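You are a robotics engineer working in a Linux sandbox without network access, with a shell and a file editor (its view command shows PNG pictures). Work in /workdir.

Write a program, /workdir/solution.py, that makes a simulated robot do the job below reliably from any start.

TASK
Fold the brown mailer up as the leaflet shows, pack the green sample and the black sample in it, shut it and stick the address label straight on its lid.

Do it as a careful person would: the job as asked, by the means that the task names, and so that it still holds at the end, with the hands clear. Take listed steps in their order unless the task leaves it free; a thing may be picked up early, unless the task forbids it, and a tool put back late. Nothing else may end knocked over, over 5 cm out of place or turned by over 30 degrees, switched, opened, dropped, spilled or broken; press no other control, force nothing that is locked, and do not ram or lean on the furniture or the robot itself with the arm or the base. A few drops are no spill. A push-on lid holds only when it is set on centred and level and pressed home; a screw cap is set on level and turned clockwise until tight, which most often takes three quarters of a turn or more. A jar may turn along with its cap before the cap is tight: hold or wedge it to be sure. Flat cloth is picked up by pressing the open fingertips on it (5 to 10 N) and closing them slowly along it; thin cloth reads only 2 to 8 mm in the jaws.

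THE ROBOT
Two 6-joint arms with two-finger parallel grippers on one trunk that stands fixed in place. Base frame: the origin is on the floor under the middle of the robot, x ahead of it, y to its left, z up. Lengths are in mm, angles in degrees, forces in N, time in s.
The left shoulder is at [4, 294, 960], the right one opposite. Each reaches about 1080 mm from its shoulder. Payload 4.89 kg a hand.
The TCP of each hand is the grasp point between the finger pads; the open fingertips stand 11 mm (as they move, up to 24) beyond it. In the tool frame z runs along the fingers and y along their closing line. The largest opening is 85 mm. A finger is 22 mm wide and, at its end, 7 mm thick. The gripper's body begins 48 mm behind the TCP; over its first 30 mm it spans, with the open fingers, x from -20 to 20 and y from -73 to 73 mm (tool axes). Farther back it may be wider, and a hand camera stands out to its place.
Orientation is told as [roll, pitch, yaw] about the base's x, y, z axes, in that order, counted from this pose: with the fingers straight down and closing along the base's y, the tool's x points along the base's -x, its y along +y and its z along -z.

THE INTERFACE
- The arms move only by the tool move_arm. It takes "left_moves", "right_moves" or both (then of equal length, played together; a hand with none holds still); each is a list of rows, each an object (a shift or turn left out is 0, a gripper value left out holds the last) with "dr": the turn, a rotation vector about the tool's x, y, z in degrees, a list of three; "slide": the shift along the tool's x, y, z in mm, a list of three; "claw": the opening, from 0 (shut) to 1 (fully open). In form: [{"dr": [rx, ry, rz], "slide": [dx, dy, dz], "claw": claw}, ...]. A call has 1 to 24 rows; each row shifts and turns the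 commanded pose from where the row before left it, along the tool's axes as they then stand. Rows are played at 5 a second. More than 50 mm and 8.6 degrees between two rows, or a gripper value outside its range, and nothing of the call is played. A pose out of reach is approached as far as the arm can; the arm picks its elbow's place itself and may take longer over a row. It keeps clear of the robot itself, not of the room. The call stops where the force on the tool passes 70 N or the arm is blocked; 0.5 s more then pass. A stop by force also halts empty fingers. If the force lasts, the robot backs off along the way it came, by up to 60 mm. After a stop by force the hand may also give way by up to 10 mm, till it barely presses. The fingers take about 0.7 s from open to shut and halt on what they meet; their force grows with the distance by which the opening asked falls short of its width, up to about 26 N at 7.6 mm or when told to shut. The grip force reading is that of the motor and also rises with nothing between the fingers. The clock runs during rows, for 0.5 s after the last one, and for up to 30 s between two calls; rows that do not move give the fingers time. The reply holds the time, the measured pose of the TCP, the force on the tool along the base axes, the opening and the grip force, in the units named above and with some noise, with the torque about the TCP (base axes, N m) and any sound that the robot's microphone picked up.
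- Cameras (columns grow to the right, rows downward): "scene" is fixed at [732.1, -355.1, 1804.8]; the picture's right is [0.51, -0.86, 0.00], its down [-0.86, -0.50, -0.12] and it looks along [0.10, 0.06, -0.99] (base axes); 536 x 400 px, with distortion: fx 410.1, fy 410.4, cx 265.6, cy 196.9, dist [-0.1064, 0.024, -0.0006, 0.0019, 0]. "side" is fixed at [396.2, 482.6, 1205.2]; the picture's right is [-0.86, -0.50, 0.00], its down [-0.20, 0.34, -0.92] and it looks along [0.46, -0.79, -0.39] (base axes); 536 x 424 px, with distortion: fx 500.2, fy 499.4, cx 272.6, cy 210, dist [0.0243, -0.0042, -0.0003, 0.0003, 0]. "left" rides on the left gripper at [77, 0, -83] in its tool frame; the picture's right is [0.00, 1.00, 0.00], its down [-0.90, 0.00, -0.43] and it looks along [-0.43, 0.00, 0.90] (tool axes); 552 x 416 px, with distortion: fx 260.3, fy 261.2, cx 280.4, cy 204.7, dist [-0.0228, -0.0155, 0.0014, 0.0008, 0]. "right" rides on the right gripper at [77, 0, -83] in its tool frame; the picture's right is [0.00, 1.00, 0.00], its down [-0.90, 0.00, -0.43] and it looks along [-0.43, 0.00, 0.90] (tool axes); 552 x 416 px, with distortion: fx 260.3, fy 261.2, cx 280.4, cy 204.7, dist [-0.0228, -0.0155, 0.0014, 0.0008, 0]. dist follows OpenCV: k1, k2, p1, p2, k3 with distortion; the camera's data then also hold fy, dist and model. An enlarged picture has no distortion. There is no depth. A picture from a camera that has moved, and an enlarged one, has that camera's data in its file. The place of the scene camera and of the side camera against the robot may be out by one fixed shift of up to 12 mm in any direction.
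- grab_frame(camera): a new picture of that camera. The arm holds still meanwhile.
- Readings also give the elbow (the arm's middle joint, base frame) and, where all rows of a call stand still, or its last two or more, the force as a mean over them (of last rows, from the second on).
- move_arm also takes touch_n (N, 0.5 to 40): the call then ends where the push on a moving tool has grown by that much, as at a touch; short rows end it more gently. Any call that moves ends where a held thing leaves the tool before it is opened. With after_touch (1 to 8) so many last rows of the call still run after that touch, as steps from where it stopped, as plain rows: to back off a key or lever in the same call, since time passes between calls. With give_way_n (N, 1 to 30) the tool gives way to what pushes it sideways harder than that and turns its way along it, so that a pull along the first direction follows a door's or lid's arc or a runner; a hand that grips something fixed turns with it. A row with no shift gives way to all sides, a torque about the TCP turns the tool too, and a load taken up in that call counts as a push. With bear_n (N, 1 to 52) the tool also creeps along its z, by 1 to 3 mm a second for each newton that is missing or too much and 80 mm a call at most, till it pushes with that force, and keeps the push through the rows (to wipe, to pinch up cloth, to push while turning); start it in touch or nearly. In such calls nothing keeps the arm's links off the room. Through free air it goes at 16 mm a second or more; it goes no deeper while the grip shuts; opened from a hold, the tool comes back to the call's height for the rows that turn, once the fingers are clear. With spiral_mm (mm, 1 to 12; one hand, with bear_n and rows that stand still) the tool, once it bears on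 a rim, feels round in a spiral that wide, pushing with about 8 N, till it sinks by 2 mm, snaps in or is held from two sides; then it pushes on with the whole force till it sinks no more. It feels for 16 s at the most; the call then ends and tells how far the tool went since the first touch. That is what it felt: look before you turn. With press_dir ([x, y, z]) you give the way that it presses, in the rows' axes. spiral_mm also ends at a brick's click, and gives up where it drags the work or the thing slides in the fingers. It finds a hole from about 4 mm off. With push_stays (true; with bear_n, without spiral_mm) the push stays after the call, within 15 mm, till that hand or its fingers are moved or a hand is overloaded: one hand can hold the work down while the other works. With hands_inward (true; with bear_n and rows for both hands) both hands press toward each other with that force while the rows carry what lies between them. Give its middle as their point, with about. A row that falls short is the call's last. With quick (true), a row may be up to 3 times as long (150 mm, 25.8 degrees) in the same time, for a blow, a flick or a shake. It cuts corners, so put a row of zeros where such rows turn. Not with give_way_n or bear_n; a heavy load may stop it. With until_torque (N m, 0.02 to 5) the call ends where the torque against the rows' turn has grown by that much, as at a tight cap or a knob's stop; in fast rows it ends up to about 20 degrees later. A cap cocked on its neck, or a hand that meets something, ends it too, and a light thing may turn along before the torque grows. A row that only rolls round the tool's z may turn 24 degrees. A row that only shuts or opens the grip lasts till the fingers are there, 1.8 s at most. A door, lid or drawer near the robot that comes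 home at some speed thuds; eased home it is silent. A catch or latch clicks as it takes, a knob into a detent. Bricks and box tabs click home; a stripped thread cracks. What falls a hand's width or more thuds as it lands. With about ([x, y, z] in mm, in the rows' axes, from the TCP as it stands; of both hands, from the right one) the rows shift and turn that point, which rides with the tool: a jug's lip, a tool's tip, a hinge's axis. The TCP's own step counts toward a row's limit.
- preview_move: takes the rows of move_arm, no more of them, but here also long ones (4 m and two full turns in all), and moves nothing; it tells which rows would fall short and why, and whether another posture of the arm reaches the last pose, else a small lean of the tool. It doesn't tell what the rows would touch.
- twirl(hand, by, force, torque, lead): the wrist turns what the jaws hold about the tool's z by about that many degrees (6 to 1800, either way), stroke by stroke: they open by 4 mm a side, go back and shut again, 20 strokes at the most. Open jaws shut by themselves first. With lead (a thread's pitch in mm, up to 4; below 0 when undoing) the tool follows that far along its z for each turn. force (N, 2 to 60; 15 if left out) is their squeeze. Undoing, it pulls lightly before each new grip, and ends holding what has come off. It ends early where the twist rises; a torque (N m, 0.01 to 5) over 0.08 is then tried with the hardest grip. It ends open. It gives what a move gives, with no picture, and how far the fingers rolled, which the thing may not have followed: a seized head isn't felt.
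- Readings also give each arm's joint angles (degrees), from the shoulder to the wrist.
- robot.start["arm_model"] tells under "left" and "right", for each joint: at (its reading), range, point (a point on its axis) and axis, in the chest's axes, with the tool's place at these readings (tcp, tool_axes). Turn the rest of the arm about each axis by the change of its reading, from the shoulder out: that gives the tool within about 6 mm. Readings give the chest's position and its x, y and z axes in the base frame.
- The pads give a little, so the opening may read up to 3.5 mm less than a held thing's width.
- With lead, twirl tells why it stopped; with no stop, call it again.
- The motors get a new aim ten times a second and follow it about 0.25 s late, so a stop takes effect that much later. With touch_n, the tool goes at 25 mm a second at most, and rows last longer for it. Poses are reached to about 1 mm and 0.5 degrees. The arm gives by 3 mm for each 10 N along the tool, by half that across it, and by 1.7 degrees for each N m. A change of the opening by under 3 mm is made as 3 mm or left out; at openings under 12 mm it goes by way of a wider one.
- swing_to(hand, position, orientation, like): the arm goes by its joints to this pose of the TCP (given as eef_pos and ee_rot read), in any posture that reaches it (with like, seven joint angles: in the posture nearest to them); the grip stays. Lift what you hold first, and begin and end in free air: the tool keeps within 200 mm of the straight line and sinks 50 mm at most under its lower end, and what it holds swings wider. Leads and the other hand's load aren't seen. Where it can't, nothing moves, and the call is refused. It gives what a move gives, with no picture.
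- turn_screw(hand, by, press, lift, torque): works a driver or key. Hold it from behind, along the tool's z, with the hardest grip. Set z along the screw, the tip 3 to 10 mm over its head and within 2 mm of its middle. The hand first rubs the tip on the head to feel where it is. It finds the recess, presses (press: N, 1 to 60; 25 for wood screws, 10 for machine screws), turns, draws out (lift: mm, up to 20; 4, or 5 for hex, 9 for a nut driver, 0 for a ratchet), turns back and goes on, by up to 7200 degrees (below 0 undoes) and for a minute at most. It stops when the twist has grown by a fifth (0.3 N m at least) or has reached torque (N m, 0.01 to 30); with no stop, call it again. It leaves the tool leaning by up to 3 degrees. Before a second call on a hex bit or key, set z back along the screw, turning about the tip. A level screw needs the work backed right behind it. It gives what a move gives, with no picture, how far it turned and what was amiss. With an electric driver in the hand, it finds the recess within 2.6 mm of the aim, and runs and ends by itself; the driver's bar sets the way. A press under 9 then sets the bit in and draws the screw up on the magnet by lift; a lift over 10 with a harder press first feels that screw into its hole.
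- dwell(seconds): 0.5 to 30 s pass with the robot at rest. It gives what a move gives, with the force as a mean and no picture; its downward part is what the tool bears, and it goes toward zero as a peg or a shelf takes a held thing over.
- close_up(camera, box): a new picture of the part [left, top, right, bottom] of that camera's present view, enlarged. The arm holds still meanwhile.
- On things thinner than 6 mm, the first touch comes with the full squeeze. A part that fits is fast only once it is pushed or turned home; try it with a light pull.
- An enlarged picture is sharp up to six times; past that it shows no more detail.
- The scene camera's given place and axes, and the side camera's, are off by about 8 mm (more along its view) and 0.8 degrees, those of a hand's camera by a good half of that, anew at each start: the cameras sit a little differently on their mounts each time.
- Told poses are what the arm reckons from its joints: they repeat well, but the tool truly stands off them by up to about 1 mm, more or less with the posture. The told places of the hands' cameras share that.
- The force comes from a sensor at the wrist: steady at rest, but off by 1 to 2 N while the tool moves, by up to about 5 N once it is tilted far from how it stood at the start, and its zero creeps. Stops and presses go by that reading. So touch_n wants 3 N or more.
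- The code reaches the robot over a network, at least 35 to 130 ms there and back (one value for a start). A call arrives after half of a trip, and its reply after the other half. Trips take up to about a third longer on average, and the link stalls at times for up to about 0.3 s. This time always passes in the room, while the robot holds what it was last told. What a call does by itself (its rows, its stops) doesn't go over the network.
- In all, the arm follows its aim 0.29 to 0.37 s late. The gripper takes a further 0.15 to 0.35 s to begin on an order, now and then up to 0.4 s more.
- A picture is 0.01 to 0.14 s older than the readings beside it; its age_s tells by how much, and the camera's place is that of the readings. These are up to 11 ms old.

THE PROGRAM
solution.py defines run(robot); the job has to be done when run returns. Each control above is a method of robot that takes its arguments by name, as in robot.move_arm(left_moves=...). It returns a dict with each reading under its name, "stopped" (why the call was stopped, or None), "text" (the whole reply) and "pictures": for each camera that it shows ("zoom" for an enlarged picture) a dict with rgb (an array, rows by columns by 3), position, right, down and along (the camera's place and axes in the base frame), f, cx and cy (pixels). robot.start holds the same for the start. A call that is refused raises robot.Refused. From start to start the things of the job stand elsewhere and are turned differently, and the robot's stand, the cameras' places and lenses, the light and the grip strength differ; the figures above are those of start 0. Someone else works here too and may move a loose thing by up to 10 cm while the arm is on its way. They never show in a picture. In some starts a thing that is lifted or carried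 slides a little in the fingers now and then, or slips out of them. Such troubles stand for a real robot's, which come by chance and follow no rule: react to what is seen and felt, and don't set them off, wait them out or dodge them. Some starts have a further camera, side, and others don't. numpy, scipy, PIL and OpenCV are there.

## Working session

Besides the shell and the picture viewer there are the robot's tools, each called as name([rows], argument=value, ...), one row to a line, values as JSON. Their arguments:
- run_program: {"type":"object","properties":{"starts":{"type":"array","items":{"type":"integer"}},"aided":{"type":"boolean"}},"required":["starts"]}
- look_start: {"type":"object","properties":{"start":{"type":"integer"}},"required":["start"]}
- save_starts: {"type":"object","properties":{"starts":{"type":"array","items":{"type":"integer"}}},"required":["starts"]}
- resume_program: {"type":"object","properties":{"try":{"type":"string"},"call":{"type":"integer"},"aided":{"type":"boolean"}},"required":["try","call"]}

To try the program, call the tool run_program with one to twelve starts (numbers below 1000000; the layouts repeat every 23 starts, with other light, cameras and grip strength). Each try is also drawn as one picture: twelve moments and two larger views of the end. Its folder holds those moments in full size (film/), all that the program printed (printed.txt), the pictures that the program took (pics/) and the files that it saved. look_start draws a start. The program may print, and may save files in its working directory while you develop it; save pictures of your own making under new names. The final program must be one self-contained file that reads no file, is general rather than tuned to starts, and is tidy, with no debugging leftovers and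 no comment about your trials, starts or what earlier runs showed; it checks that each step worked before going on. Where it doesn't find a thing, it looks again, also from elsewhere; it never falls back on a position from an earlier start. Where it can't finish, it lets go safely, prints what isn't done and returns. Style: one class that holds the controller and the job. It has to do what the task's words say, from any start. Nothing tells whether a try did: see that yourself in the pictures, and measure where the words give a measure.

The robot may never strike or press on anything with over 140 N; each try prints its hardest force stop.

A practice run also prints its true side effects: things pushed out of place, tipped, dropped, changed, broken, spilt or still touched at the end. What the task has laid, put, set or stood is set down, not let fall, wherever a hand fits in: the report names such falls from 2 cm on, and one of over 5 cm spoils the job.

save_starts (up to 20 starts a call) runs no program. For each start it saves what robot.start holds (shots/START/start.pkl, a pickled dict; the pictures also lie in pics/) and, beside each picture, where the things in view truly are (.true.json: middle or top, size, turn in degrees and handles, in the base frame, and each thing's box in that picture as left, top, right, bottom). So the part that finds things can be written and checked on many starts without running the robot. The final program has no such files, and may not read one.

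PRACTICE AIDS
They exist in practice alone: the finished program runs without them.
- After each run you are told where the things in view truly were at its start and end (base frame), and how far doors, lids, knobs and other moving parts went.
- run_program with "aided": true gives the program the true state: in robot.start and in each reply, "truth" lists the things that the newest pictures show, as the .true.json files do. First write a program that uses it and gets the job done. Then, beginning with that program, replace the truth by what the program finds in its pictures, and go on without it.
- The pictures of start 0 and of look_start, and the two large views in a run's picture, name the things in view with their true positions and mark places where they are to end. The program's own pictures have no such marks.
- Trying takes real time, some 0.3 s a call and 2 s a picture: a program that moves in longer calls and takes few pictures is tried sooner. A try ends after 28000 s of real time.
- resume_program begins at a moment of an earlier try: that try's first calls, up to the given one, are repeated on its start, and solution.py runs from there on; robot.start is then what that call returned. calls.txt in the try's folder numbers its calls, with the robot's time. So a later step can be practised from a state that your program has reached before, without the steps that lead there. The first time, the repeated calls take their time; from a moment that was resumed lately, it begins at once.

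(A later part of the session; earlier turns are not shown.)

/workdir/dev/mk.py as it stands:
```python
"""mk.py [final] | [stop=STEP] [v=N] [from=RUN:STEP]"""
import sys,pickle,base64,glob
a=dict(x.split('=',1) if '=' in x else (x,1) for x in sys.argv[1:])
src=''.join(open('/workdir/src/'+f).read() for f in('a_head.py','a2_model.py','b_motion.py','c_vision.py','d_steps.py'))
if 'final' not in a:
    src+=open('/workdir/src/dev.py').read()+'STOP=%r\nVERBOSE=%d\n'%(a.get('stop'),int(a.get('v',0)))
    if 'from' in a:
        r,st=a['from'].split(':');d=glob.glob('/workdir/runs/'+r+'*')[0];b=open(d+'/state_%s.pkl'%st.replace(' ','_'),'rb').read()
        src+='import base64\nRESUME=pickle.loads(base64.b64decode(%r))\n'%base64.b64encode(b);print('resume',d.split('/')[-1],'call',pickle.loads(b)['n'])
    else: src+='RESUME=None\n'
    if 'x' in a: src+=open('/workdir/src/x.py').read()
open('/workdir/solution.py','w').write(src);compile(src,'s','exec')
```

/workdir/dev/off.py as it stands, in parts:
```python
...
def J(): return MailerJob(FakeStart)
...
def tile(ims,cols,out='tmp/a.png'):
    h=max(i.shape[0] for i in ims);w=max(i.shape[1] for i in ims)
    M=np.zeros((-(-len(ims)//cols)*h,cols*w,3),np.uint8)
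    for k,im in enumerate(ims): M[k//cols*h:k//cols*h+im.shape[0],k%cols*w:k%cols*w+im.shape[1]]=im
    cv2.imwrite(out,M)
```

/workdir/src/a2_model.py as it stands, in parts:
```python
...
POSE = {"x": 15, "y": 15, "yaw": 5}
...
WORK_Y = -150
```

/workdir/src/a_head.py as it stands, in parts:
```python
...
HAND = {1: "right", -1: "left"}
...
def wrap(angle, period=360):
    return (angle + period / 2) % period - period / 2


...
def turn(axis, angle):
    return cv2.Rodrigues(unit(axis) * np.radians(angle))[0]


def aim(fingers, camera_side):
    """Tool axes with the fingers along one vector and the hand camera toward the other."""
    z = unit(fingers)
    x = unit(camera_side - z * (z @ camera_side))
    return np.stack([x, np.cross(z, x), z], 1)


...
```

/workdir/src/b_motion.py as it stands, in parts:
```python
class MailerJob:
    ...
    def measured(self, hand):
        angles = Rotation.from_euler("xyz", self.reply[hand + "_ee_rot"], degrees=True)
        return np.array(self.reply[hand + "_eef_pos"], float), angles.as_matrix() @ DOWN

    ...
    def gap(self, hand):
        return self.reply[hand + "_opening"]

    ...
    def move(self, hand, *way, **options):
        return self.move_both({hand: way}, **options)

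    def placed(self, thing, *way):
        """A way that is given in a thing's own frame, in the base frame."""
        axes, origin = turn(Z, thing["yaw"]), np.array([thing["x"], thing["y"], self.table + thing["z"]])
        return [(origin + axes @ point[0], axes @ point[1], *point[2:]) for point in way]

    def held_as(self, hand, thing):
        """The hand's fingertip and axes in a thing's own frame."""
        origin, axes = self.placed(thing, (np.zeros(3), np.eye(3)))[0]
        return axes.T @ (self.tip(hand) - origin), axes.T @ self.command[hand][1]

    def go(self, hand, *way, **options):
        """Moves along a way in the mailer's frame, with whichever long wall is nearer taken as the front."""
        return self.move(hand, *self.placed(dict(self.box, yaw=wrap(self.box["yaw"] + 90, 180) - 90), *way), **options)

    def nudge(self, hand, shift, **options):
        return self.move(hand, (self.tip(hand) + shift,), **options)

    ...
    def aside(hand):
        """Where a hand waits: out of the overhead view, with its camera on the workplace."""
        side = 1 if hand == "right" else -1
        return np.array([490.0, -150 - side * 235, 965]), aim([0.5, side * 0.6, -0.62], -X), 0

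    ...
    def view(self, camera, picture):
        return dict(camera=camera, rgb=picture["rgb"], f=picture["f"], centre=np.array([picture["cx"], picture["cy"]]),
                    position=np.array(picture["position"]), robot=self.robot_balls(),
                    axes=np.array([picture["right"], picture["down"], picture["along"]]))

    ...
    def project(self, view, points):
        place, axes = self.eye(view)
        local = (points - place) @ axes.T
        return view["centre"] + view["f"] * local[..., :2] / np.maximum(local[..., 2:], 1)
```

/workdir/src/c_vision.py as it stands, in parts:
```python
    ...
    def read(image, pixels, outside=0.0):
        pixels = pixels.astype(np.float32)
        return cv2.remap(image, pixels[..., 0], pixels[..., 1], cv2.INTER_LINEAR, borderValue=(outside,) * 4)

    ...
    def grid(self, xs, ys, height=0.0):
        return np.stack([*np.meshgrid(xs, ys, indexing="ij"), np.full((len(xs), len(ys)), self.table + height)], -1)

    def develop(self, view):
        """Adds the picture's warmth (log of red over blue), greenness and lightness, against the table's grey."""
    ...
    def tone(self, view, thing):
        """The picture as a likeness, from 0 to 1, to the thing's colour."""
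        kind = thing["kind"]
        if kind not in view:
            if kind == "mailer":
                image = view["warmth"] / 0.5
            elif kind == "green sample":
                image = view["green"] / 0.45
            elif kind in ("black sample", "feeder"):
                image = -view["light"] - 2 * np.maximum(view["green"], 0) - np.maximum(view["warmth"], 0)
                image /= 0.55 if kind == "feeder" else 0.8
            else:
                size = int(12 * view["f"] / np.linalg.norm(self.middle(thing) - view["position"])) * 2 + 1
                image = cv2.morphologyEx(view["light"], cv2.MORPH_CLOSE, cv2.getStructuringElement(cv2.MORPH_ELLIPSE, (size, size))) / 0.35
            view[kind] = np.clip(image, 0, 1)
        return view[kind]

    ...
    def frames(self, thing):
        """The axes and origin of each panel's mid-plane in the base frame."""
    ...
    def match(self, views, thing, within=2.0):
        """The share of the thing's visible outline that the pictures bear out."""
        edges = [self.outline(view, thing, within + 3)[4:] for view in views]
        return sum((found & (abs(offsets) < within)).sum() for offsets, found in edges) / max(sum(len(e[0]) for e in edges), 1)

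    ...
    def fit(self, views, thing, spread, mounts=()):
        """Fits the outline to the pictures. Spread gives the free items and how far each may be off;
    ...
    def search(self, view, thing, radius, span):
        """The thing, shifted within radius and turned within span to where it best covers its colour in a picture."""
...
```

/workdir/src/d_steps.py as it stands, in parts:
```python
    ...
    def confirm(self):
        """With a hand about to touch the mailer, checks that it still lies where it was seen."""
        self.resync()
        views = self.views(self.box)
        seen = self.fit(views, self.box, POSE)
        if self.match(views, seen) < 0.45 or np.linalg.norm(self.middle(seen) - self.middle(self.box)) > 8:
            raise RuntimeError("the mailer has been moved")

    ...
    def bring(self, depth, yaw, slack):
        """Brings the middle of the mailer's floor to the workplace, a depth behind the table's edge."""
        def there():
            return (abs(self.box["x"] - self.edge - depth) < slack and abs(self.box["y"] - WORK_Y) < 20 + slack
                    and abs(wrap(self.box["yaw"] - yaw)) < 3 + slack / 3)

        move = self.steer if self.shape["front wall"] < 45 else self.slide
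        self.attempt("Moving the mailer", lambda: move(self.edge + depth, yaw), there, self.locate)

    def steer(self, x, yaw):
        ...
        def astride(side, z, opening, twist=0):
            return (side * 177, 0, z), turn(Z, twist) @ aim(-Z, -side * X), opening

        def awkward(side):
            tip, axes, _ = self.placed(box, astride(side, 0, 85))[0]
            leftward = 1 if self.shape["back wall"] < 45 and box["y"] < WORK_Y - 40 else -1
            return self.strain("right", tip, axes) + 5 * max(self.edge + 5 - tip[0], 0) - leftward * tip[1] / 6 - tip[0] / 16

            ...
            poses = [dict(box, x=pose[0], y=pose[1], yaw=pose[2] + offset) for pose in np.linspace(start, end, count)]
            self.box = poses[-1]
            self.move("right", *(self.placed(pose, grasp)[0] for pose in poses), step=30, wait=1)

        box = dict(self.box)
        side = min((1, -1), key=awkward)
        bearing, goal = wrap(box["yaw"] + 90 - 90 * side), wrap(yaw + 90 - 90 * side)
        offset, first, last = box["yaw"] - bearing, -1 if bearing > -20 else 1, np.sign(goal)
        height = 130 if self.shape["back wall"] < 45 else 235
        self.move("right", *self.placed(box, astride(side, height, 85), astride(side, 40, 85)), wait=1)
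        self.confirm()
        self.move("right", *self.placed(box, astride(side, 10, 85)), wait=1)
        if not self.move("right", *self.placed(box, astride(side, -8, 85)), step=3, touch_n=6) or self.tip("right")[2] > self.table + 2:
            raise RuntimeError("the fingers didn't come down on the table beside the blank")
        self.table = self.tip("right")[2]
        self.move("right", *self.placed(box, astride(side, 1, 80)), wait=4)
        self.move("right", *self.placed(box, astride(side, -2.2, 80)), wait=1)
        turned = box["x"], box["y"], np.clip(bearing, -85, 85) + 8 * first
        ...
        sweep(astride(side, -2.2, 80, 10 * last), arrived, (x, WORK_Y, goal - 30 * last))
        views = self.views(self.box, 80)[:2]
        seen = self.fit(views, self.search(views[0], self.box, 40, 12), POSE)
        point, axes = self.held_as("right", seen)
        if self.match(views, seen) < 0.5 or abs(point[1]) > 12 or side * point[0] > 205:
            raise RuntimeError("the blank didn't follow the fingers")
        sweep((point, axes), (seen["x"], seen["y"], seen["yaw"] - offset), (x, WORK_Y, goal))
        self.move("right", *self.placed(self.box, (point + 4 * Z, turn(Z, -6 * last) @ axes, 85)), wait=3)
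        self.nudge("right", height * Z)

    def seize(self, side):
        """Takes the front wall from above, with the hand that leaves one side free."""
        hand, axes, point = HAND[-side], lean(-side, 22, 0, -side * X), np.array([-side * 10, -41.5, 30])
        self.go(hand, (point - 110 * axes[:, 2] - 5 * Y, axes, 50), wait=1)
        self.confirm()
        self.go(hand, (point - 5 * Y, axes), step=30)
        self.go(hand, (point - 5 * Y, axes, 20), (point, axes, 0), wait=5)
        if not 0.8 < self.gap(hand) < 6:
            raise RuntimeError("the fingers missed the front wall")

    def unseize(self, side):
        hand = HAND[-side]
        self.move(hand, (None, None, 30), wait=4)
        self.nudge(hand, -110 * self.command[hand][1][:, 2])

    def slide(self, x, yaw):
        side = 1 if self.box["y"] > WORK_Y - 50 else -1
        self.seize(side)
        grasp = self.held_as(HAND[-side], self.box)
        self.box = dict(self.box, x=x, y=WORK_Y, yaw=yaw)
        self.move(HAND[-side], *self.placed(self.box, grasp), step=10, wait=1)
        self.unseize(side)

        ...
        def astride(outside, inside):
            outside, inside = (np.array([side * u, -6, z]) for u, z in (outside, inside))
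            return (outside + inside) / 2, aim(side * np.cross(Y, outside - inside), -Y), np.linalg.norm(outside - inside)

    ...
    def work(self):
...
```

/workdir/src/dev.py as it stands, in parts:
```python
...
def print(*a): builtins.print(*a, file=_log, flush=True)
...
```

View /workdir/tmp/a.png

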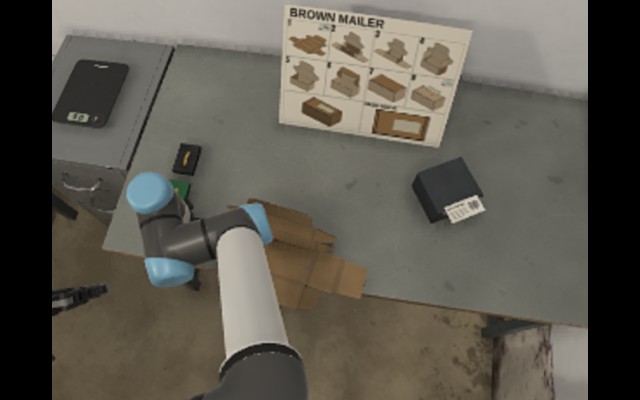

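```bash
cd /workdir; cat > dev/t5.py <<'E'
exec(open('/workdir/dev/off.py').read())
ims=[]
for f in ['044_start38/v/0418','044_start38/v/0440','044_start42/v/0326','044_start42/v/0348','044_start42/v/0387']:
    d=pickle.load(open(glob.glob('runs/'+f+'*')[0],'rb'));j=J()
    for k in('table','edge','mount','grey','box'): setattr(j,k,d['after'][k])
    v=j.develop(dict(d['views'][0]))
    for nm,xs in(('mid',np.r_[-34:-25,25:35]),('end',np.r_[-66:-50,50:66])):
        P=j.grid(xs,np.arange(-20,21,2),28)@turn(Z,j.box['yaw']).T+(j.box['x'],j.box['y'],0);px=j.project(v,P)
        print(f,nm,*[(k,np.percentile(j.read(v[k],px),[10,50,90])*100) for k in('light','warmth','green')])
    ims+=[cv2.resize(w['rgb'][:,:,::-1],(414,312)) for w in d['views']]
tile(ims,3)
E
rm -f tmp/a.png; python3 dev/t5.py
```

```text
044_start38/v/0418 mid ('light', array([-52.6, -45.8, -41. ])) ('warmth', array([48.8, 52.1, 54.8])) ('green', array([-23.9, -22.7, -21.2]))
044_start38/v/0418 end ('light', array([-73.4, -62.5, -54.5])) ('warmth', array([46.4, 50.1, 53.3])) ('green', array([-23.2, -21.7, -20.2]))
044_start38/v/0440 mid ('light', array([-74.5, -69.8, -60.2])) ('warmth', array([-24.1, -20.6, -11.6])) ('green', array([45. , 56.3, 60.1]))
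044_start38/v/0440 end ('light', array([-136.8,  -83.8,  -73.2])) ('warmth', array([46.9, 50.4, 63.7])) ('green', array([-25.8, -22. , -19.7]))
044_start42/v/0326 mid ('light', array([-37.2, -33. , -28.7])) ('warmth', array([47.5, 50.9, 52.5])) ('green', array([-23. , -22.1, -20.9]))
044_start42/v/0326 end ('light', array([-61.2, -49.9, -41.1])) ('warmth', array([45.7, 48.7, 51.9])) ('green', array([-22.7, -21.3, -20. ]))
044_start42/v/0348 mid ('light', array([-59.5, -55.1, -48. ])) ('warmth', array([-24.1, -21.3, -14.3])) ('green', array([47.2, 56.8, 60. ]))
044_start42/v/0348 end ('light', array([-72.5, -62. , -56.4])) ('warmth', array([45.1, 47.9, 51.1])) ('green', array([-22.3, -20.8, -19.4]))
044_start42/v/0387 mid ('light', array([-121.7, -114.4, -101.4])) ('warmth', array([-1.1,  1.2,  3.6])) ('green', array([-6.4, -5.3, -4.1]))
044_start42/v/0387 end ('light', array([-83. , -74.3, -67.8])) ('warmth', array([44.7, 47.1, 49.5])) ('green', array([-21.8, -20.5, -19.2]))
```

View /workdir/tmp/a.png

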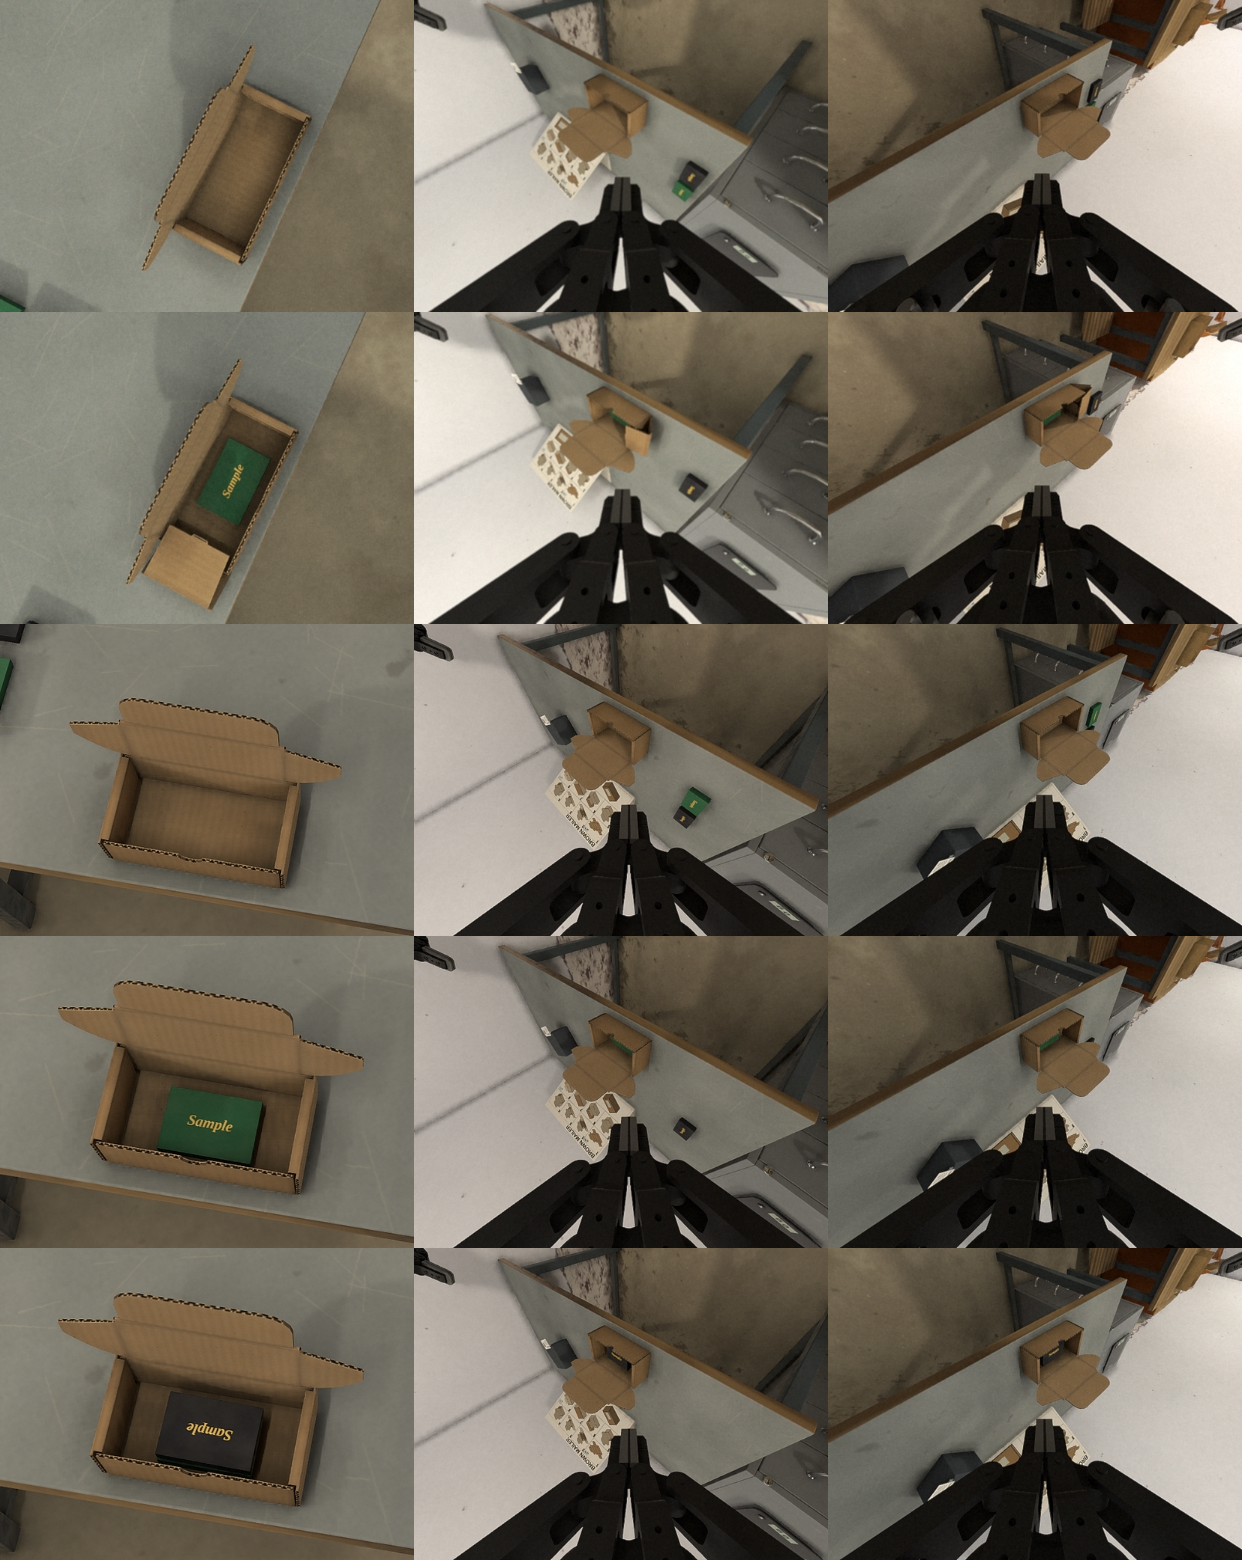

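```bash
cd /workdir; python3 - <<'E'
p='src/c_vision.py';s=open(p).read()
old=s[s.index('            elif kind in ("black sample", "feeder"):'):s.index('            else:\n                size')]
s=s.replace(old,'''            elif kind in ("black sample", "feeder"):
                image = -view["light"] - 2 * np.maximum(view["green"], 0) - 3 * np.maximum(view["warmth"] - 0.1, 0)
                image /= 0.55 if kind == "feeder" else 1.05
''')
s=s.replace("view[kind] = np.clip(image, 0, 1)",'view[kind] = np.clip(image, 0, 1.6 if kind == "black sample" else 1)')
open(p,'w').write(s)
p='src/d_steps.py';s=open(p).read()
s=s.replace('''        move = self.steer if self.shape["front wall"] < 45 else self.slide
''','''        move = self.steer if self.shape["back wall"] < 45 else self.swivel if self.shape["front wall"] < 45 else self.slide
''')
s=s.replace('''            leftward = 1 if self.shape["back wall"] < 45 and box["y"] < WORK_Y - 40 else -1
''','''            leftward = 1 if box["y"] < WORK_Y - 40 else -1
''')
s=s.replace('''        height = 130 if self.shape["back wall"] < 45 else 235
''','')
s=s.replace("astride(side, height, 85)","astride(side, 130, 85)").replace('self.nudge("right", height * Z)','self.nudge("right", 130 * Z)')
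s=s.replace('''    def seize(self, side):''','''    def swivel(self, x, yaw):
        """Turns the blank by its standing tuck flap. While it turns it slides easily, so the creases don't give."""
        frame, origin = self.frames(self.box)["tuck flap"]
        point, axes = origin + 200 * frame[:, 1], aim(-frame[:, 1], -frame[:, 0])
        self.move("right", (self.aside("right")[0] + 60 * Z,), (point - 75 * axes[:, 2], axes, 60), wait=1)
        self.confirm()
        self.move("right", (point, axes), (point, axes, 30), (point, axes, 0), step=25, wait=5)
        if not 0.8 < self.gap("right") < 6:
            raise RuntimeError("the fingers missed the tuck flap")
        grasp, start = self.held_as("right", self.box), (self.box["x"], self.box["y"], wrap(self.box["yaw"]))
        poses = np.r_[np.linspace(start, (x, WORK_Y, yaw + 35), 20), np.linspace((x, WORK_Y, yaw + 35), (x, WORK_Y, yaw), 8)]
        for pose in poses:
            self.box = dict(self.box, x=pose[0], y=pose[1], yaw=pose[2])
        self.move("right", *(self.placed(dict(self.box, x=pose[0], y=pose[1], yaw=pose[2]), grasp)[0] for pose in poses), wait=1)
        self.move("right", (None, None, 40), wait=4)
        self.nudge("right", -75 * self.command["right"][1][:, 2])
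        self.nudge("right", (-120, -150, 0))

    def seize(self, side):''')
s=s.replace('''        for pose in poses:
            self.box = dict(self.box, x=pose[0], y=pose[1], yaw=pose[2])
        self.move("right", *(self.placed(dict''','''        self.box = dict(self.box, x=x, y=WORK_Y, yaw=yaw)
        self.move("right", *(self.placed(dict''')
open(p,'w').write(s)
E
cat > dev/t5.py <<'E'
exec(open('/workdir/dev/off.py').read())
for f in sorted(glob.glob('runs/044_start*/v/*pick*'))[::2]:
    d=pickle.load(open(f,'rb'));j=J()
    for k in('table','edge','mount','grey','box'): setattr(j,k,d['after'][k])
    s=d['sample'];t=d['truth']['black sample']
    for v in d['views']:
        v=j.develop(dict(v));s=j.fit([v],j.search(v,s,20,8),POSE);print(f,'%.2f'%j.match([v],s),np.array([s['x'],s['y']])-t['centre'][:2],round(wrap(s['yaw']-t['yaw'],180),1))
E
python3 dev/t5.py; cat dev/t4.py | head -30; python3 dev/mk.py from="044_start38:left inner wall" stop="back wall upright" v=2
```

```text
runs/044_start25/v/0035_pick.pkl 1.00 [0.6 2.9] 0.2
runs/044_start25/v/0035_pick.pkl 1.00 [0.7 2.8] 0.2
runs/044_start25/v/0053_pick.pkl 1.00 [0.3 2.6] 0.3
runs/044_start25/v/0053_pick.pkl 1.00 [1.  2.8] 0.2
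runs/044_start26/v/0033_pick.pkl 1.00 [-2.2  0.9] -0.1
runs/044_start26/v/0047_pick.pkl 1.00 [-2.3  1.3] -0.1
runs/044_start38/v/0021_pick.pkl 1.00 [0.7 1.3] -0.2
runs/044_start38/v/0021_pick.pkl 1.00 [0.7 1.9] -0.2
runs/044_start44/v/0053_pick.pkl 0.71 [-0.3  1.6] -0.4
exec(open('/workdir/dev/off.py').read())
def truth(s):
    T={}
    for c in ['scene','side','left','right']:
        f=f'/workdir/shots/{s}/pics/000_{c}.true.json'
        if os.path.exists(f):
            for t in json.load(open(f))['things']: T[t['name']]=t
    return T
for n in sorted(map(int,os.listdir('shots'))):
    FakeStart.start=st=pickle.load(open(f'shots/{n}/start.pkl','rb'));T=truth(n);j=J();p=dict(st['pictures']['scene'])
    K=np.array([[p['f'],0,p['cx']],[0,p['f'],p['cy']],[0,0,1]]);p['rgb']=cv2.undistort(p['rgb'],K,np.array(p['dist']))
    v=j.develop(j.view('scene',p));j.edge=590;o='%2d grey %3d'%(n,np.exp(j.grey['scene'][2]))
    for k,nm,z,y,sp in(('mailer','brown mailer',0,-300,180),('green sample',0,0,-50,90),('black sample',0,0,-50,90),('label','address label',FEEDER_HEIGHT,-650,90)):
        if k=='label':
            f=j.search(v,{**FLAT,'kind':'feeder','x':800,'y':y},300,44);o+=' F c%.2f t%.2f'%(j.cover([v],f)/14000,j.read(v['light'],j.project(v,(j.middle(f)+37*Z)[None,None]))[0,0])
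            a=j.search(v,{**f,'kind':k,'z':z},80,sp);o+=' d%.0f'%np.hypot(a['x']-f['x'],a['y']-f['y'])
        else: a=j.search(v,{**FLAT,'kind':k,'x':800,'y':y,'z':z},300,sp)
        b=j.fit([v],a,POSE);tt=T[nm or k]
        G=j.middle(b)+np.array([[(u,w,0) for u in range(-30,31,5)] for w in range(-15,16,5)])@turn(Z,b['yaw']).T
        ch={'mailer':'warmth','green sample':'green'}.get(k,'light')
        o+=' | %3.0f %3.0f m%.2f c%.2f t%5.2f v%.1f'%(np.hypot(b['x']-tt['centre'][0],b['y']-tt['centre'][1]),wrap(b['yaw']-tt['yaw'],2*sp),j.match([v],b),j.cover([v],b)/{'mailer':84000,'label':3400}.get(k,4320),np.median(j.read(v[ch],j.project(v,G))),j.clear(v,G).mean())
    print(o[:12],o[o.index(' F '):])
resume 044_start38 call 357
```

resume_program(try="044_start38", call=357, aided=true)

```text
start 38: the program ran to its end; ended at 606 s after 33 calls; force stops 0; side effects: none; picture: runs/045_start38/film.png
truly, at the start (base frame, mm): brown mailer middle [723.0, -459.0, 731.0], turned -101.0 degrees; green sample middle [676.0, -246.0, 738.0], turned 6.0 degrees; brown mailer inside top [727.0, -459.0, 733.0], turned -101.0 degrees; black sample middle [705.0, -75.0, 738.0], turned -22.0 degrees; address label middle [760.0, -758.0, 806.0], turned -73.0 degrees; brown mailer right front ear middle [636.0, -541.0, 731.0], turned to -0.0 degrees (shut 90.0, open 0.0); brown mailer front wall middle [654.0, -445.0, 731.0], turned to 0.0 degrees (shut 90.0, open 0.0); brown mailer left inner wall middle [758.0, -284.0, 731.0], turned to -0.0 degrees (shut 90.0, open 0.0); brown mailer right outer wall middle [701.0, -569.0, 731.0], turned to -0.0 degrees (shut 90.0, open 0.0); brown mailer right wall top middle [695.0, -602.0, 731.0], turned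 to -0.0 degrees (shut 90.0, open 0.0); brown mailer left front ear middle [674.0, -349.0, 731.0], turned to -0.0 degrees (shut 90.0, open 0.0); brown mailer right inner wall middle [689.0, -633.0, 731.0], turned to -0.0 degrees (shut 90.0, open 0.0); brown mailer left wall top middle [752.0, -315.0, 731.0], turned to -0.0 degrees (shut 90.0, open 0.0); brown mailer left outer wall middle [745.0, -348.0, 731.0], turned to -0.0 degrees (shut 90.0, open 0.0)
truly, at the end (base frame, mm): brown mailer middle [660.0, -152.0, 731.0], turned -91.0 degrees; green sample middle [858.0, 108.0, 738.0], turned 0.0 degrees; brown mailer inside top [664.0, -152.0, 733.0], turned -91.0 degrees; black sample middle [758.0, 107.0, 738.0], turned 0.0 degrees; address label middle [760.0, -758.0, 806.0], turned -73.0 degrees; brown mailer right wall top middle [659.0, -233.0, 790.0], turned to 92.7 degrees (shut 90.0, open 0.0); brown mailer right lid wing middle [702.0, -246.0, 829.0], turned to 0.0 degrees (shut 90.0, open 0.0); brown mailer left wall top middle [661.0, -72.0, 791.0], turned to 86.3 degrees (shut 90.0, open 0.0); brown mailer left lid wing middle [704.0, -60.0, 829.0], turned to 0.0 degrees (shut 90.0, open 0.0); brown mailer right front ear middle [635.0, -232.0, 759.0], turned to 89.3 degrees (shut 90.0, open 0.0); brown mailer left front ear middle [637.0, -72.0, 759.0], turned to 89.3 degrees (shut 90.0, open 0.0); brown mailer right outer wall middle [659.0, -236.0, 761.0], turned to 89.5 degrees (shut 90.0, open 0.0); brown mailer left outer wall middle [661.0, -69.0, 761.0], turned to 89.5 degrees (shut 90.0, open 0.0); brown mailer right inner wall middle [659.0, -229.0, 762.0], turned to 86.6 degrees (shut 90.0, open 0.0); brown mailer left inner wall middle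 [661.0, -76.0, 762.0], turned to 93.0 degrees (shut 90.0, open 0.0); brown mailer right back ear middle [683.0, -233.0, 759.0], turned to 89.3 degrees (shut 90.0, open 0.0)
truly, parts that move: brown mailer right front ear turns from 90 (shut) to 0 (open) degrees: -0 at the start, -14.4 to 162.1 on the way, 89.3 at the end; brown mailer front wall turns from 90 (shut) to 0 (open) degrees: 0 at the start, 0 to 143.4 on the way, 89.8 at the end; brown mailer left inner wall turns from 90 (shut) to 0 (open) degrees: -0 at the start, -0 to 104.3 on the way, 93 at the end; brown mailer right outer wall turns from 90 (shut) to 0 (open) degrees: -0 at the start, -0.2 to 90.5 on the way, 89.5 at the end; brown mailer right wall top turns from 90 (shut) to 0 (open) degrees: -0 at the start, -0.1 to 99.9 on the way, 92.7 at the end; brown mailer left front ear turns from 90 (shut) to 0 (open) degrees: -0 at the start, -14.4 to 156.7 on the way, 89.3 at the end; brown mailer right inner wall turns from 90 (shut) to 0 (open) degrees: -0 at the start, -0 to 109.4 on the way, 86.6 at the end; brown mailer left wall top turns from 90 (shut) to 0 (open) degrees: -0 at the start, -0.1 to 99.4 on the way, 86.3 at the end
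```

```bash
cd /workdir; d=runs/$(ls runs | tail -1); echo $d; cut -c1-200 $d/log.txt | sed 's/RFE=[0-9]* //; s/RBE=[0-9]* //; s/RIW=[0-9]* //; s/ROW=[0-9]* //; s/RWTt=[0-9]*//' | head -70; python3 dev/t4.py | cut -c1-200 | head -12
```

```text
runs/045_start38
== #361 t559 left inner wall
    #362 {'r': [-0.0, 0.0, 0.0]} [50.0, 0.0] [658 -151 731 y-90 t0] BW=88 FW=90 
    #366 {'r': [0.0, 1.0, 1.0]} [50.0, 0.0] [658 -151 731 y-90 t0] BW=88 FW=90 LBE=85 LFE=87 
    #367 {'r': [-0.0, 1.0, 1.0]} [2.8, 0.0] [659 -151 731 y-90 t0] BW=88 FW=90 LBE=85 LFE=87 
    #368 {'l': [-3.0, -1.0, 1.0]} [2.8, 55.6] [659 -151 732 y-90 t0] BW=88 FW=90 LFE=87 
    #369 {'l': [-2.0, 1.0, 0.0]} [2.8, 55.6] [659 -151 732 y-90 t0] FW=90 LBE=90 LFE=90 LIW=9 LOW=90 LWTt=12 
    #370 {'l': [-3.0, 1.0, 2.0]} [3.2, 56.0] [659 -151 732 y-90 t0] FW=90 LBE=90 LFE=90 LIW=12 LOW=90 LWTt=34 
    #371 {'l': [-2.0, 0.0, 2.0]} [2.8, 78.0] [659 -151 732 y-90 t0] FW=90 LBE=90 LFE=90 LIW=12 LOW=90 LWTt=48 
    #372 {'l': [-2.0, -0.0, 1.0]} [2.8, 68.4] [659 -151 732 y-90 t0] FW=90 LBE=90 LFE=90 LIW=10 LOW=90 LWTt=74 
    #373 {'l': [-1.0, 2.0, 3.0]} [2.8, 54.8] [659 -152 732 y-90 t0] FW=90 LBE=90 LFE=90 LIW=14 LOW=90 LWTt=99 
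    #374 text: stopped in row 4 (left hand): the held thing left the tool; the commanded pose is now the measured one
    #374 {'l': [-2.0, 1.0, 3.0]} [3.2, 42.8] [660 -153 732 y-91 t0] FW=90 LBE=90 LFE=90 LIW=34 LOW=90 LWTt=99 
    #375 {'l': [-1.0, 6.0, 13.0]} [3.2, 42.8] [660 -154 732 y-91 t0] FW=90 LBE=90 LFE=90 LIW=37 LOW=90 LWTt=99 
    #376 {'l': [-1.0, -3.0, 4.0]} [2.8, 26.4] [660 -152 731 y-91 t0] FW=90 LBE=89 LFE=89 LIW=61 LOW=90 LWTt=99 
    #377 {'l': [-1.0, -2.0, 2.0]} [3.2, 9.6] [660 -152 732 y-90 t0] FW=90 LBE=89 LFE=89 LIW=104 LOW=90 LWTt=76 
    #378 text: heard: click
    #378 {'l': [-2.0, -2.0, 1.0]} [3.2, 9.6] [660 -152 732 y-90 t0] FW=90 LBE=89 LFE=89 LIW=99 LOW=90 LWTt=81 
    #379 {'l': [-1.0, 0.0, 0.0]} [2.8, 30.4] [660 -153 732 y-91 t0] FW=90 LBE=89 LFE=89 LIW=98 LOW=90 LWTt=81 
    #380 {'l': [-1.0, -0.0, 0.0]} [2.8, 30.4] [660 -153 732 y-91 t0] BW=89 FW=90 LFE=89 LWTt=81 
    #381 {'l': [-2.0, -0.0, -0.0]} [2.8, 0.0] [660 -153 732 y-91 t0] BW=89 FW=90 LFE=89 LIW=98 LOW=90 LWTt=81 
    #382 {'l': [-1.0, 0.0, 0.0]} [2.8, 0.0] [660 -152 732 y-91 t0] FW=90 LBE=89 LFE=89 LIW=98 LOW=90 LWTt=81 
    #383 {'l': [-4.0, 0.0, 19.0]} [2.8, 0.0] [660 -153 732 y-91 t0] FW=90 LBE=90 LFE=90 LIW=93 LOW=90 LWTt=86 
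    #384 {'l': [-2.0, -0.0, 0.0]} [2.8, 0.0] [660 -152 732 y-91 t0] BW=89 FW=90 LFE=89 LIW=93 LWTt=86 
    #385 {'r': [-0.0, 1.0, 1.0]} [30.0, 0.0] [660 -152 731 y-91 t0] BW=89 FW=90 LFE=89 LIW=93 LWTt=86 
    #386 {'r': [0.0, 0.0, 0.0]} [30.0, 0.0] [660 -152 731 y-91 t0] FW=90 LWTt=86 
    #387 {'r': [-0.0, 2.0, -0.0], 'l': [-2.0, -0.0, -0.0]} [0.0, 0.0] [660 -152 731 y-91 t0] LFE=89 LIW=93 LOW=90 LWTt=86 
  #390 t605 locate d62 y-152 yaw-90.6 err(-0.3 0.2 0.4) m0.97 FW=88 BW=88 /93 RIW=95/87 LOW=89/90 LWTt=84/86 LIW=95/93
The mailer is folded, packed, shut and labelled.
 0 grey 119   F c0.79 t-0.66 d80 |   6   2 m1.00 c0.94 t 0.50 v1.0
 1 grey 104   F c1.08 t-0.74 d82 |  26   1 m1.00 c0.85 t 0.44 v1.0
 2 grey 112   F c0.92 t-0.60 d67 |  15   2 m1.00 c0.98 t 0.48 v1.0
 3 grey 124   F c0.96 t-0.77 d83 |  12  -0 m1.00 c0.87 t 0.39 v1.0
 4 grey  95   F c0.85 t-0.74 d74 |   8   1 m1.00 c0.84 t 0.37 v1.0
 5 grey 117   F c0.70 t-0.68 d61 |  14   1 m1.00 c0.75 t 0.43 v1.0
 6 grey 103   F c0.89 t-0.73 d71 |  29   0 m1.00 c0.80 t 0.34 v1.0
 7 grey 105   F c0.80 t-0.65 d64 |  23  -1 m1.00 c0.87 t 0.48 v1.0
 8 grey 124   F c0.94 t-0.74 d78 |  18   2 m1.00 c0.94 t 0.45 v1.0
 9 grey 131   F c0.87 t-0.72 d73 |   2  -0 m1.00 c0.91 t 0.45 v1.0
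10 grey 118   F c0.56 t-0.68 d77 |  22   1 m1.00 c0.95 t 0.46 v1.0
11 grey 110   F c1.01 t-0.76 d73 |  22   0 m1.00 c0.83 t 0.36 v1.0
```

```bash
cd /workdir; cat > src/x.py <<'E'
class Xp(Dev):
    def roll_inner_wall(self, side):
        hand = HAND[side]
        def astride(outside, inside):
            outside, inside = (np.array([side * u, -6, z]) for u, z in (outside, inside))
            return (outside + inside) / 2, aim(side * np.cross(Y, outside - inside), -Y), np.linalg.norm(outside - inside)
        self.seize(side)
        self.go(hand, astride((245, 55), (213, 100)), astride((225, 25), (193, 70)))
        self.go(hand, astride((165, 25), (133, 70)), astride((135, 28), (103, 73)), astride((107, 43), (75, 88)), step=12)
        self.go(hand, astride((86, 45), (55, 90)), step=8, wait=1)
        self.go(hand, astride((84.8, 30), (35, 89)), step=6, wait=2)
        for height, inside in ((28, (28, 66)), (22, (31, 40)), (17, (43, 24)), (15, (58, 16.5)), (15, (66, 15)), (15, (72, 15))):
            self.go(hand, astride((84.8, height), inside), step=5, wait=3); print(self.measured(hand)[0])
        point, axes, _ = astride((84.8, 15), (75, 15))
        self.go(hand, (point, axes, 0), wait=5)
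        for d in (3, 6, 9, 12, 15):
            self.go(hand, (point - d * Z, axes, 0), wait=1); print(d, self.measured(hand)[0])
        self.go(hand, (point, axes, 0), wait=1)
        self.go(hand, (point, axes, 30), wait=4)
        self.go(hand, (point + 70 * Z, axes), ((side * 100, -20, 110), axes), step=20)
        self.unseize(side)
def run(robot):
    try: Xp(robot).work()
    except Exception: print(traceback.format_exc())
E
python3 dev/mk.py from="044_start38:left inner wall" stop="back wall upright" v=2 x
cat > dev/R.sh <<'E'
#!/bin/bash
cd /workdir; d=runs/$(ls runs | tail -1); echo $d $(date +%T); sed -E "s/($1)=-?[0-9]* ?//g; s/\.0,/,/g; s/\.0\]/]/g" $d/log.txt | cut -c1-170 | sed -n "${2:-1},${3:-70}p"
E
chmod +x dev/R.sh
```

```text
resume 044_start38 call 357
```

resume_program(try="044_start38", call=357, aided=true)

```text
start 38: the program ran to its end; ended at 656 s after 67 calls; force stops 0; side effects: none; picture: runs/046_start38/film.png
truly, at the start (base frame, mm): brown mailer middle [723.0, -459.0, 731.0], turned -101.0 degrees; green sample middle [676.0, -246.0, 738.0], turned 6.0 degrees; brown mailer inside top [727.0, -459.0, 733.0], turned -101.0 degrees; black sample middle [705.0, -75.0, 738.0], turned -22.0 degrees; address label middle [760.0, -758.0, 806.0], turned -73.0 degrees; brown mailer right front ear middle [636.0, -541.0, 731.0], turned to -0.0 degrees (shut 90.0, open 0.0); brown mailer front wall middle [654.0, -445.0, 731.0], turned to 0.0 degrees (shut 90.0, open 0.0); brown mailer left inner wall middle [758.0, -284.0, 731.0], turned to -0.0 degrees (shut 90.0, open 0.0); brown mailer right outer wall middle [701.0, -569.0, 731.0], turned to -0.0 degrees (shut 90.0, open 0.0); brown mailer right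 wall top middle [695.0, -602.0, 731.0], turned to -0.0 degrees (shut 90.0, open 0.0); brown mailer left front ear middle [674.0, -349.0, 731.0], turned to -0.0 degrees (shut 90.0, open 0.0); brown mailer right inner wall middle [689.0, -633.0, 731.0], turned to -0.0 degrees (shut 90.0, open 0.0); brown mailer left wall top middle [752.0, -315.0, 731.0], turned to -0.0 degrees (shut 90.0, open 0.0); brown mailer left outer wall middle [745.0, -348.0, 731.0], turned to -0.0 degrees (shut 90.0, open 0.0)
truly, at the end (base frame, mm): brown mailer middle [658.0, -152.0, 731.0], turned -91.0 degrees; green sample middle [858.0, 108.0, 738.0], turned 0.0 degrees; brown mailer inside top [662.0, -153.0, 733.0], turned -91.0 degrees; black sample middle [758.0, 107.0, 738.0], turned 0.0 degrees; address label middle [760.0, -758.0, 806.0], turned -73.0 degrees; brown mailer right lid wing middle [700.0, -246.0, 829.0], turned to 0.0 degrees (shut 90.0, open 0.0); brown mailer right wall top middle [657.0, -233.0, 790.0], turned to 92.6 degrees (shut 90.0, open 0.0); brown mailer left lid wing middle [701.0, -60.0, 829.0], turned to 0.3 degrees (shut 90.0, open 0.0); brown mailer left wall top middle [659.0, -72.0, 791.0], turned to 80.1 degrees (shut 90.0, open 0.0); brown mailer left front ear middle [635.0, -72.0, 759.0], turned to 89.3 degrees (shut 90.0, open 0.0); brown mailer right outer wall middle [657.0, -236.0, 761.0], turned to 89.5 degrees (shut 90.0, open 0.0); brown mailer right inner wall middle [657.0, -229.0, 762.0], turned to 86.7 degrees (shut 90.0, open 0.0); brown mailer left outer wall middle [659.0, -69.0, 761.0], turned to 89.6 degrees (shut 90.0, open 0.0); brown mailer left inner wall middle [659.0, -76.0, 763.0], turned to 99.1 degrees (shut 90.0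, open 0.0); brown mailer right back ear middle [681.0, -233.0, 759.0], turned to 89.3 degrees (shut 90.0, open 0.0); brown mailer tuck flap middle [701.0, -153.0, 896.0], turned to 0.9 degrees (shut 90.0, open 0.0)
truly, parts that move: brown mailer right front ear turns from 90 (shut) to 0 (open) degrees: -0 at the start, -0 to -0 on the way, -0 at the end; brown mailer front wall turns from 90 (shut) to 0 (open) degrees: 0 at the start, 0 to 90.6 on the way, 90.6 at the end; brown mailer left inner wall turns from 90 (shut) to 0 (open) degrees: -0 at the start, -0 to 109.4 on the way, 99.1 at the end; brown mailer right outer wall turns from 90 (shut) to 0 (open) degrees: -0 at the start, -0 to 89.5 on the way, 89.5 at the end; brown mailer right wall top turns from 90 (shut) to 0 (open) degrees: -0 at the start, -0 to 92.7 on the way, 92.6 at the end; brown mailer left front ear turns from 90 (shut) to 0 (open) degrees: -0 at the start, -0 to 90.1 on the way, 89.3 at the end; brown mailer right inner wall turns from 90 (shut) to 0 (open) degrees: -0 at the start, -0 to 86.7 on the way, 86.7 at the end; brown mailer left wall top turns from 90 (shut) to 0 (open) degrees: -0 at the start, -0.1 to 99.3 on the way, 80.1 at the end
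```

```bash
cd /workdir; dev/R.sh "RFE|RBE|RIW|ROW|RWTt|LBE|LFE|FW|BW" 7 50
```

```text
runs/046_start38 20:59:24
    #370 {'l': [-2, 1, 2]} [3.2, 56] [658 -151 732 y-90 t0] LIW=12 LOW=90 LWTt=33 
    #371 {'l': [-3, -0, 2]} [2.8, 78] [658 -151 732 y-90 t0] LIW=12 LOW=90 LWTt=48 
    #372 {'l': [-2, 0, 2]} [2.8, 68.8] [658 -151 732 y-90 t0] LIW=10 LOW=90 LWTt=74 
[651.7 -85.4 791.9]
    #373 {'l': [-2, 2, 3]} [2.8, 54.8] [658 -152 732 y-90 t0] LIW=14 LOW=90 LWTt=99 
[652.  -86.9 781.2]
    #374 text: stopped in row 4 (left hand): the held thing left the tool; the commanded pose is now the measured one
    #374 {'l': [-2, 0, 2]} [3.2, 43.2] [658 -153 732 y-91 t0] LIW=33 LOW=90 LWTt=99 
    #375 {'l': [-1, 4, 9]} [3.2, 43.2] [658 -153 732 y-91 t0] LIW=36 LOW=90 LWTt=99 
[654.2 -81.3 777.5]
    #376 {'l': [2, 8, 12]} [3.2, 25.6] [658 -154 732 y-92 t0] LIW=62 LOW=89 LWTt=98 
[655.4 -75.8 777.3]
    #377 {'l': [3, 1, 13]} [3.2, 24] [659 -154 732 y-92 t0] LIW=64 LOW=89 LWTt=97 
[656.3 -76.4 778. ]
    #378 {'l': [2, -6, 12]} [3.2, 22] [658 -153 732 y-92 t0] LIW=67 LOW=89 LWTt=95 
[655.5 -75.9 778.6]
    #379 {'l': [0, -9, 13]} [3.2, 21.6] [658 -152 732 y-92 t0] LIW=68 LOW=89 LWTt=94 
    #380 {'l': [0, -6, 18]} [3.2, 21.6] [658 -152 731 y-92 t0] LIW=69 LOW=89 LWTt=93 
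3 [655.3 -75.1 777.7]
    #381 {'l': [-2, -4, 24]} [3.2, 21.2] [658 -152 731 y-92 t0] LIW=70 LOW=89 LWTt=93 
6 [655.2 -75.  777.7]
    #382 {'l': [-3, -3, 30]} [3.2, 21.2] [658 -152 731 y-92 t0] LIW=70 LOW=89 LWTt=92 
9 [655.2 -75.  777.7]
    #383 {'l': [-5, -2, 36]} [3.2, 21.2] [658 -152 731 y-92 t0] LIW=70 LOW=89 LWTt=92 
12 [655.1 -75.  777.5]
    #384 {'l': [-7, -1, 40]} [3.2, 21.2] [658 -152 731 y-92 t0] LIW=70 LOW=89 LWTt=92 
15 [655.1 -75.  777.2]
    #385 {'l': [1, -3, 14]} [3.2, 18] [657 -152 732 y-92 t0] LIW=88 LOW=89 LWTt=80 
    #386 {'l': [-1, 6, 16]} [3.2, 30.4] [658 -153 732 y-91 t0] LIW=86 LOW=89 LWTt=82 
    #387 {'l': [-2, 0, -0]} [2.8, 29.6] [658 -151 734 y-90 t1] LIW=48 LWTt=57 
    #388 {'r': [-0, 1, 1]} [30, 29.6] [658 -152 731 y-90 t0] LIW=47 LWTt=57 
    #389 {'r': [-0, 1, 0]} [30, 29.6] [658 -152 731 y-90 t0] LIW=47 LOW=51 LWTt=57 
    #390 {'r': [0, 2, 0], 'l': [-3, -0, -0]} [0, 0] [658 -152 731 y-90 t0] LIW=47 LOW=51 LWTt=57 
  #393 t608 locate d60 y-152 yaw-90.4 err(0.1 0.4 -0.4) m0.96 /93 /87 LOW=50/51 LWTt=76/57 LIW=43/47
    #394 {'r': [0, 1, 0]} [50, 0] [658 -152 731 y-90 t0] LIW=47 
    #398 {'r': [-0, 0, 1]} [50, 0] [658 -152 731 y-90 t0] LIW=47 
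    #399 {'r': [-0, 1, 1]} [2.8, 0] [658 -152 732 y-90 t0] LIW=47 
    #400 {'l': [-3, -1, 1]} [2.8, 55.2] [659 -152 732 y-90 t0] LIW=47 LWTt=57 
    #401 {'l': [-3, -0, 0]} [2.8, 55.6] [658 -152 732 y-90 t0] LIW=47 LOW=61 LWTt=57 
    #402 {'l': [-2, 0, 1]} [2.8, 55.6] [658 -152 732 y-90 t0] LIW=47 LOW=86 LWTt=57 
    #403 {'l': [-3, 0, 1]} [3.2, 78] [659 -153 732 y-91 t0] LIW=47 LOW=86 LWTt=56 
    #404 {'l': [-2, 1, 0]} [2.8, 69.2] [658 -153 732 y-90 t0] LIW=47 LOW=86 LWTt=56 
[651.9 -86.1 791. ]
    #405 {'l': [-2, 1, 0]} [3.2, 55.6] [659 -153 732 y-91 t0] LIW=53 LOW=89 LWTt=66 
```

```bash
cd /workdir
python3 - <<'E'
p='src/x.py';s=open(p).read()
s=s.replace("((28, (28, 66)), (22, (31, 40)), (17, (43, 24)), (15, (58, 16.5)), (15, (66, 15)), (15, (72, 15)))","((26, (28, 66)), (14, (31, 40)), (9, (43, 22)), (8, (58, 13)), (9, (75, 10)))")
s=s.replace("astride((84.8, 15), (75, 15))","astride((84.8, 9), (75, 10))")
open(p,'w').write(s)
E
python3 dev/mk.py from="044_start38:left inner wall" stop="back wall upright" v=2 x
```

```text
resume 044_start38 call 357
```

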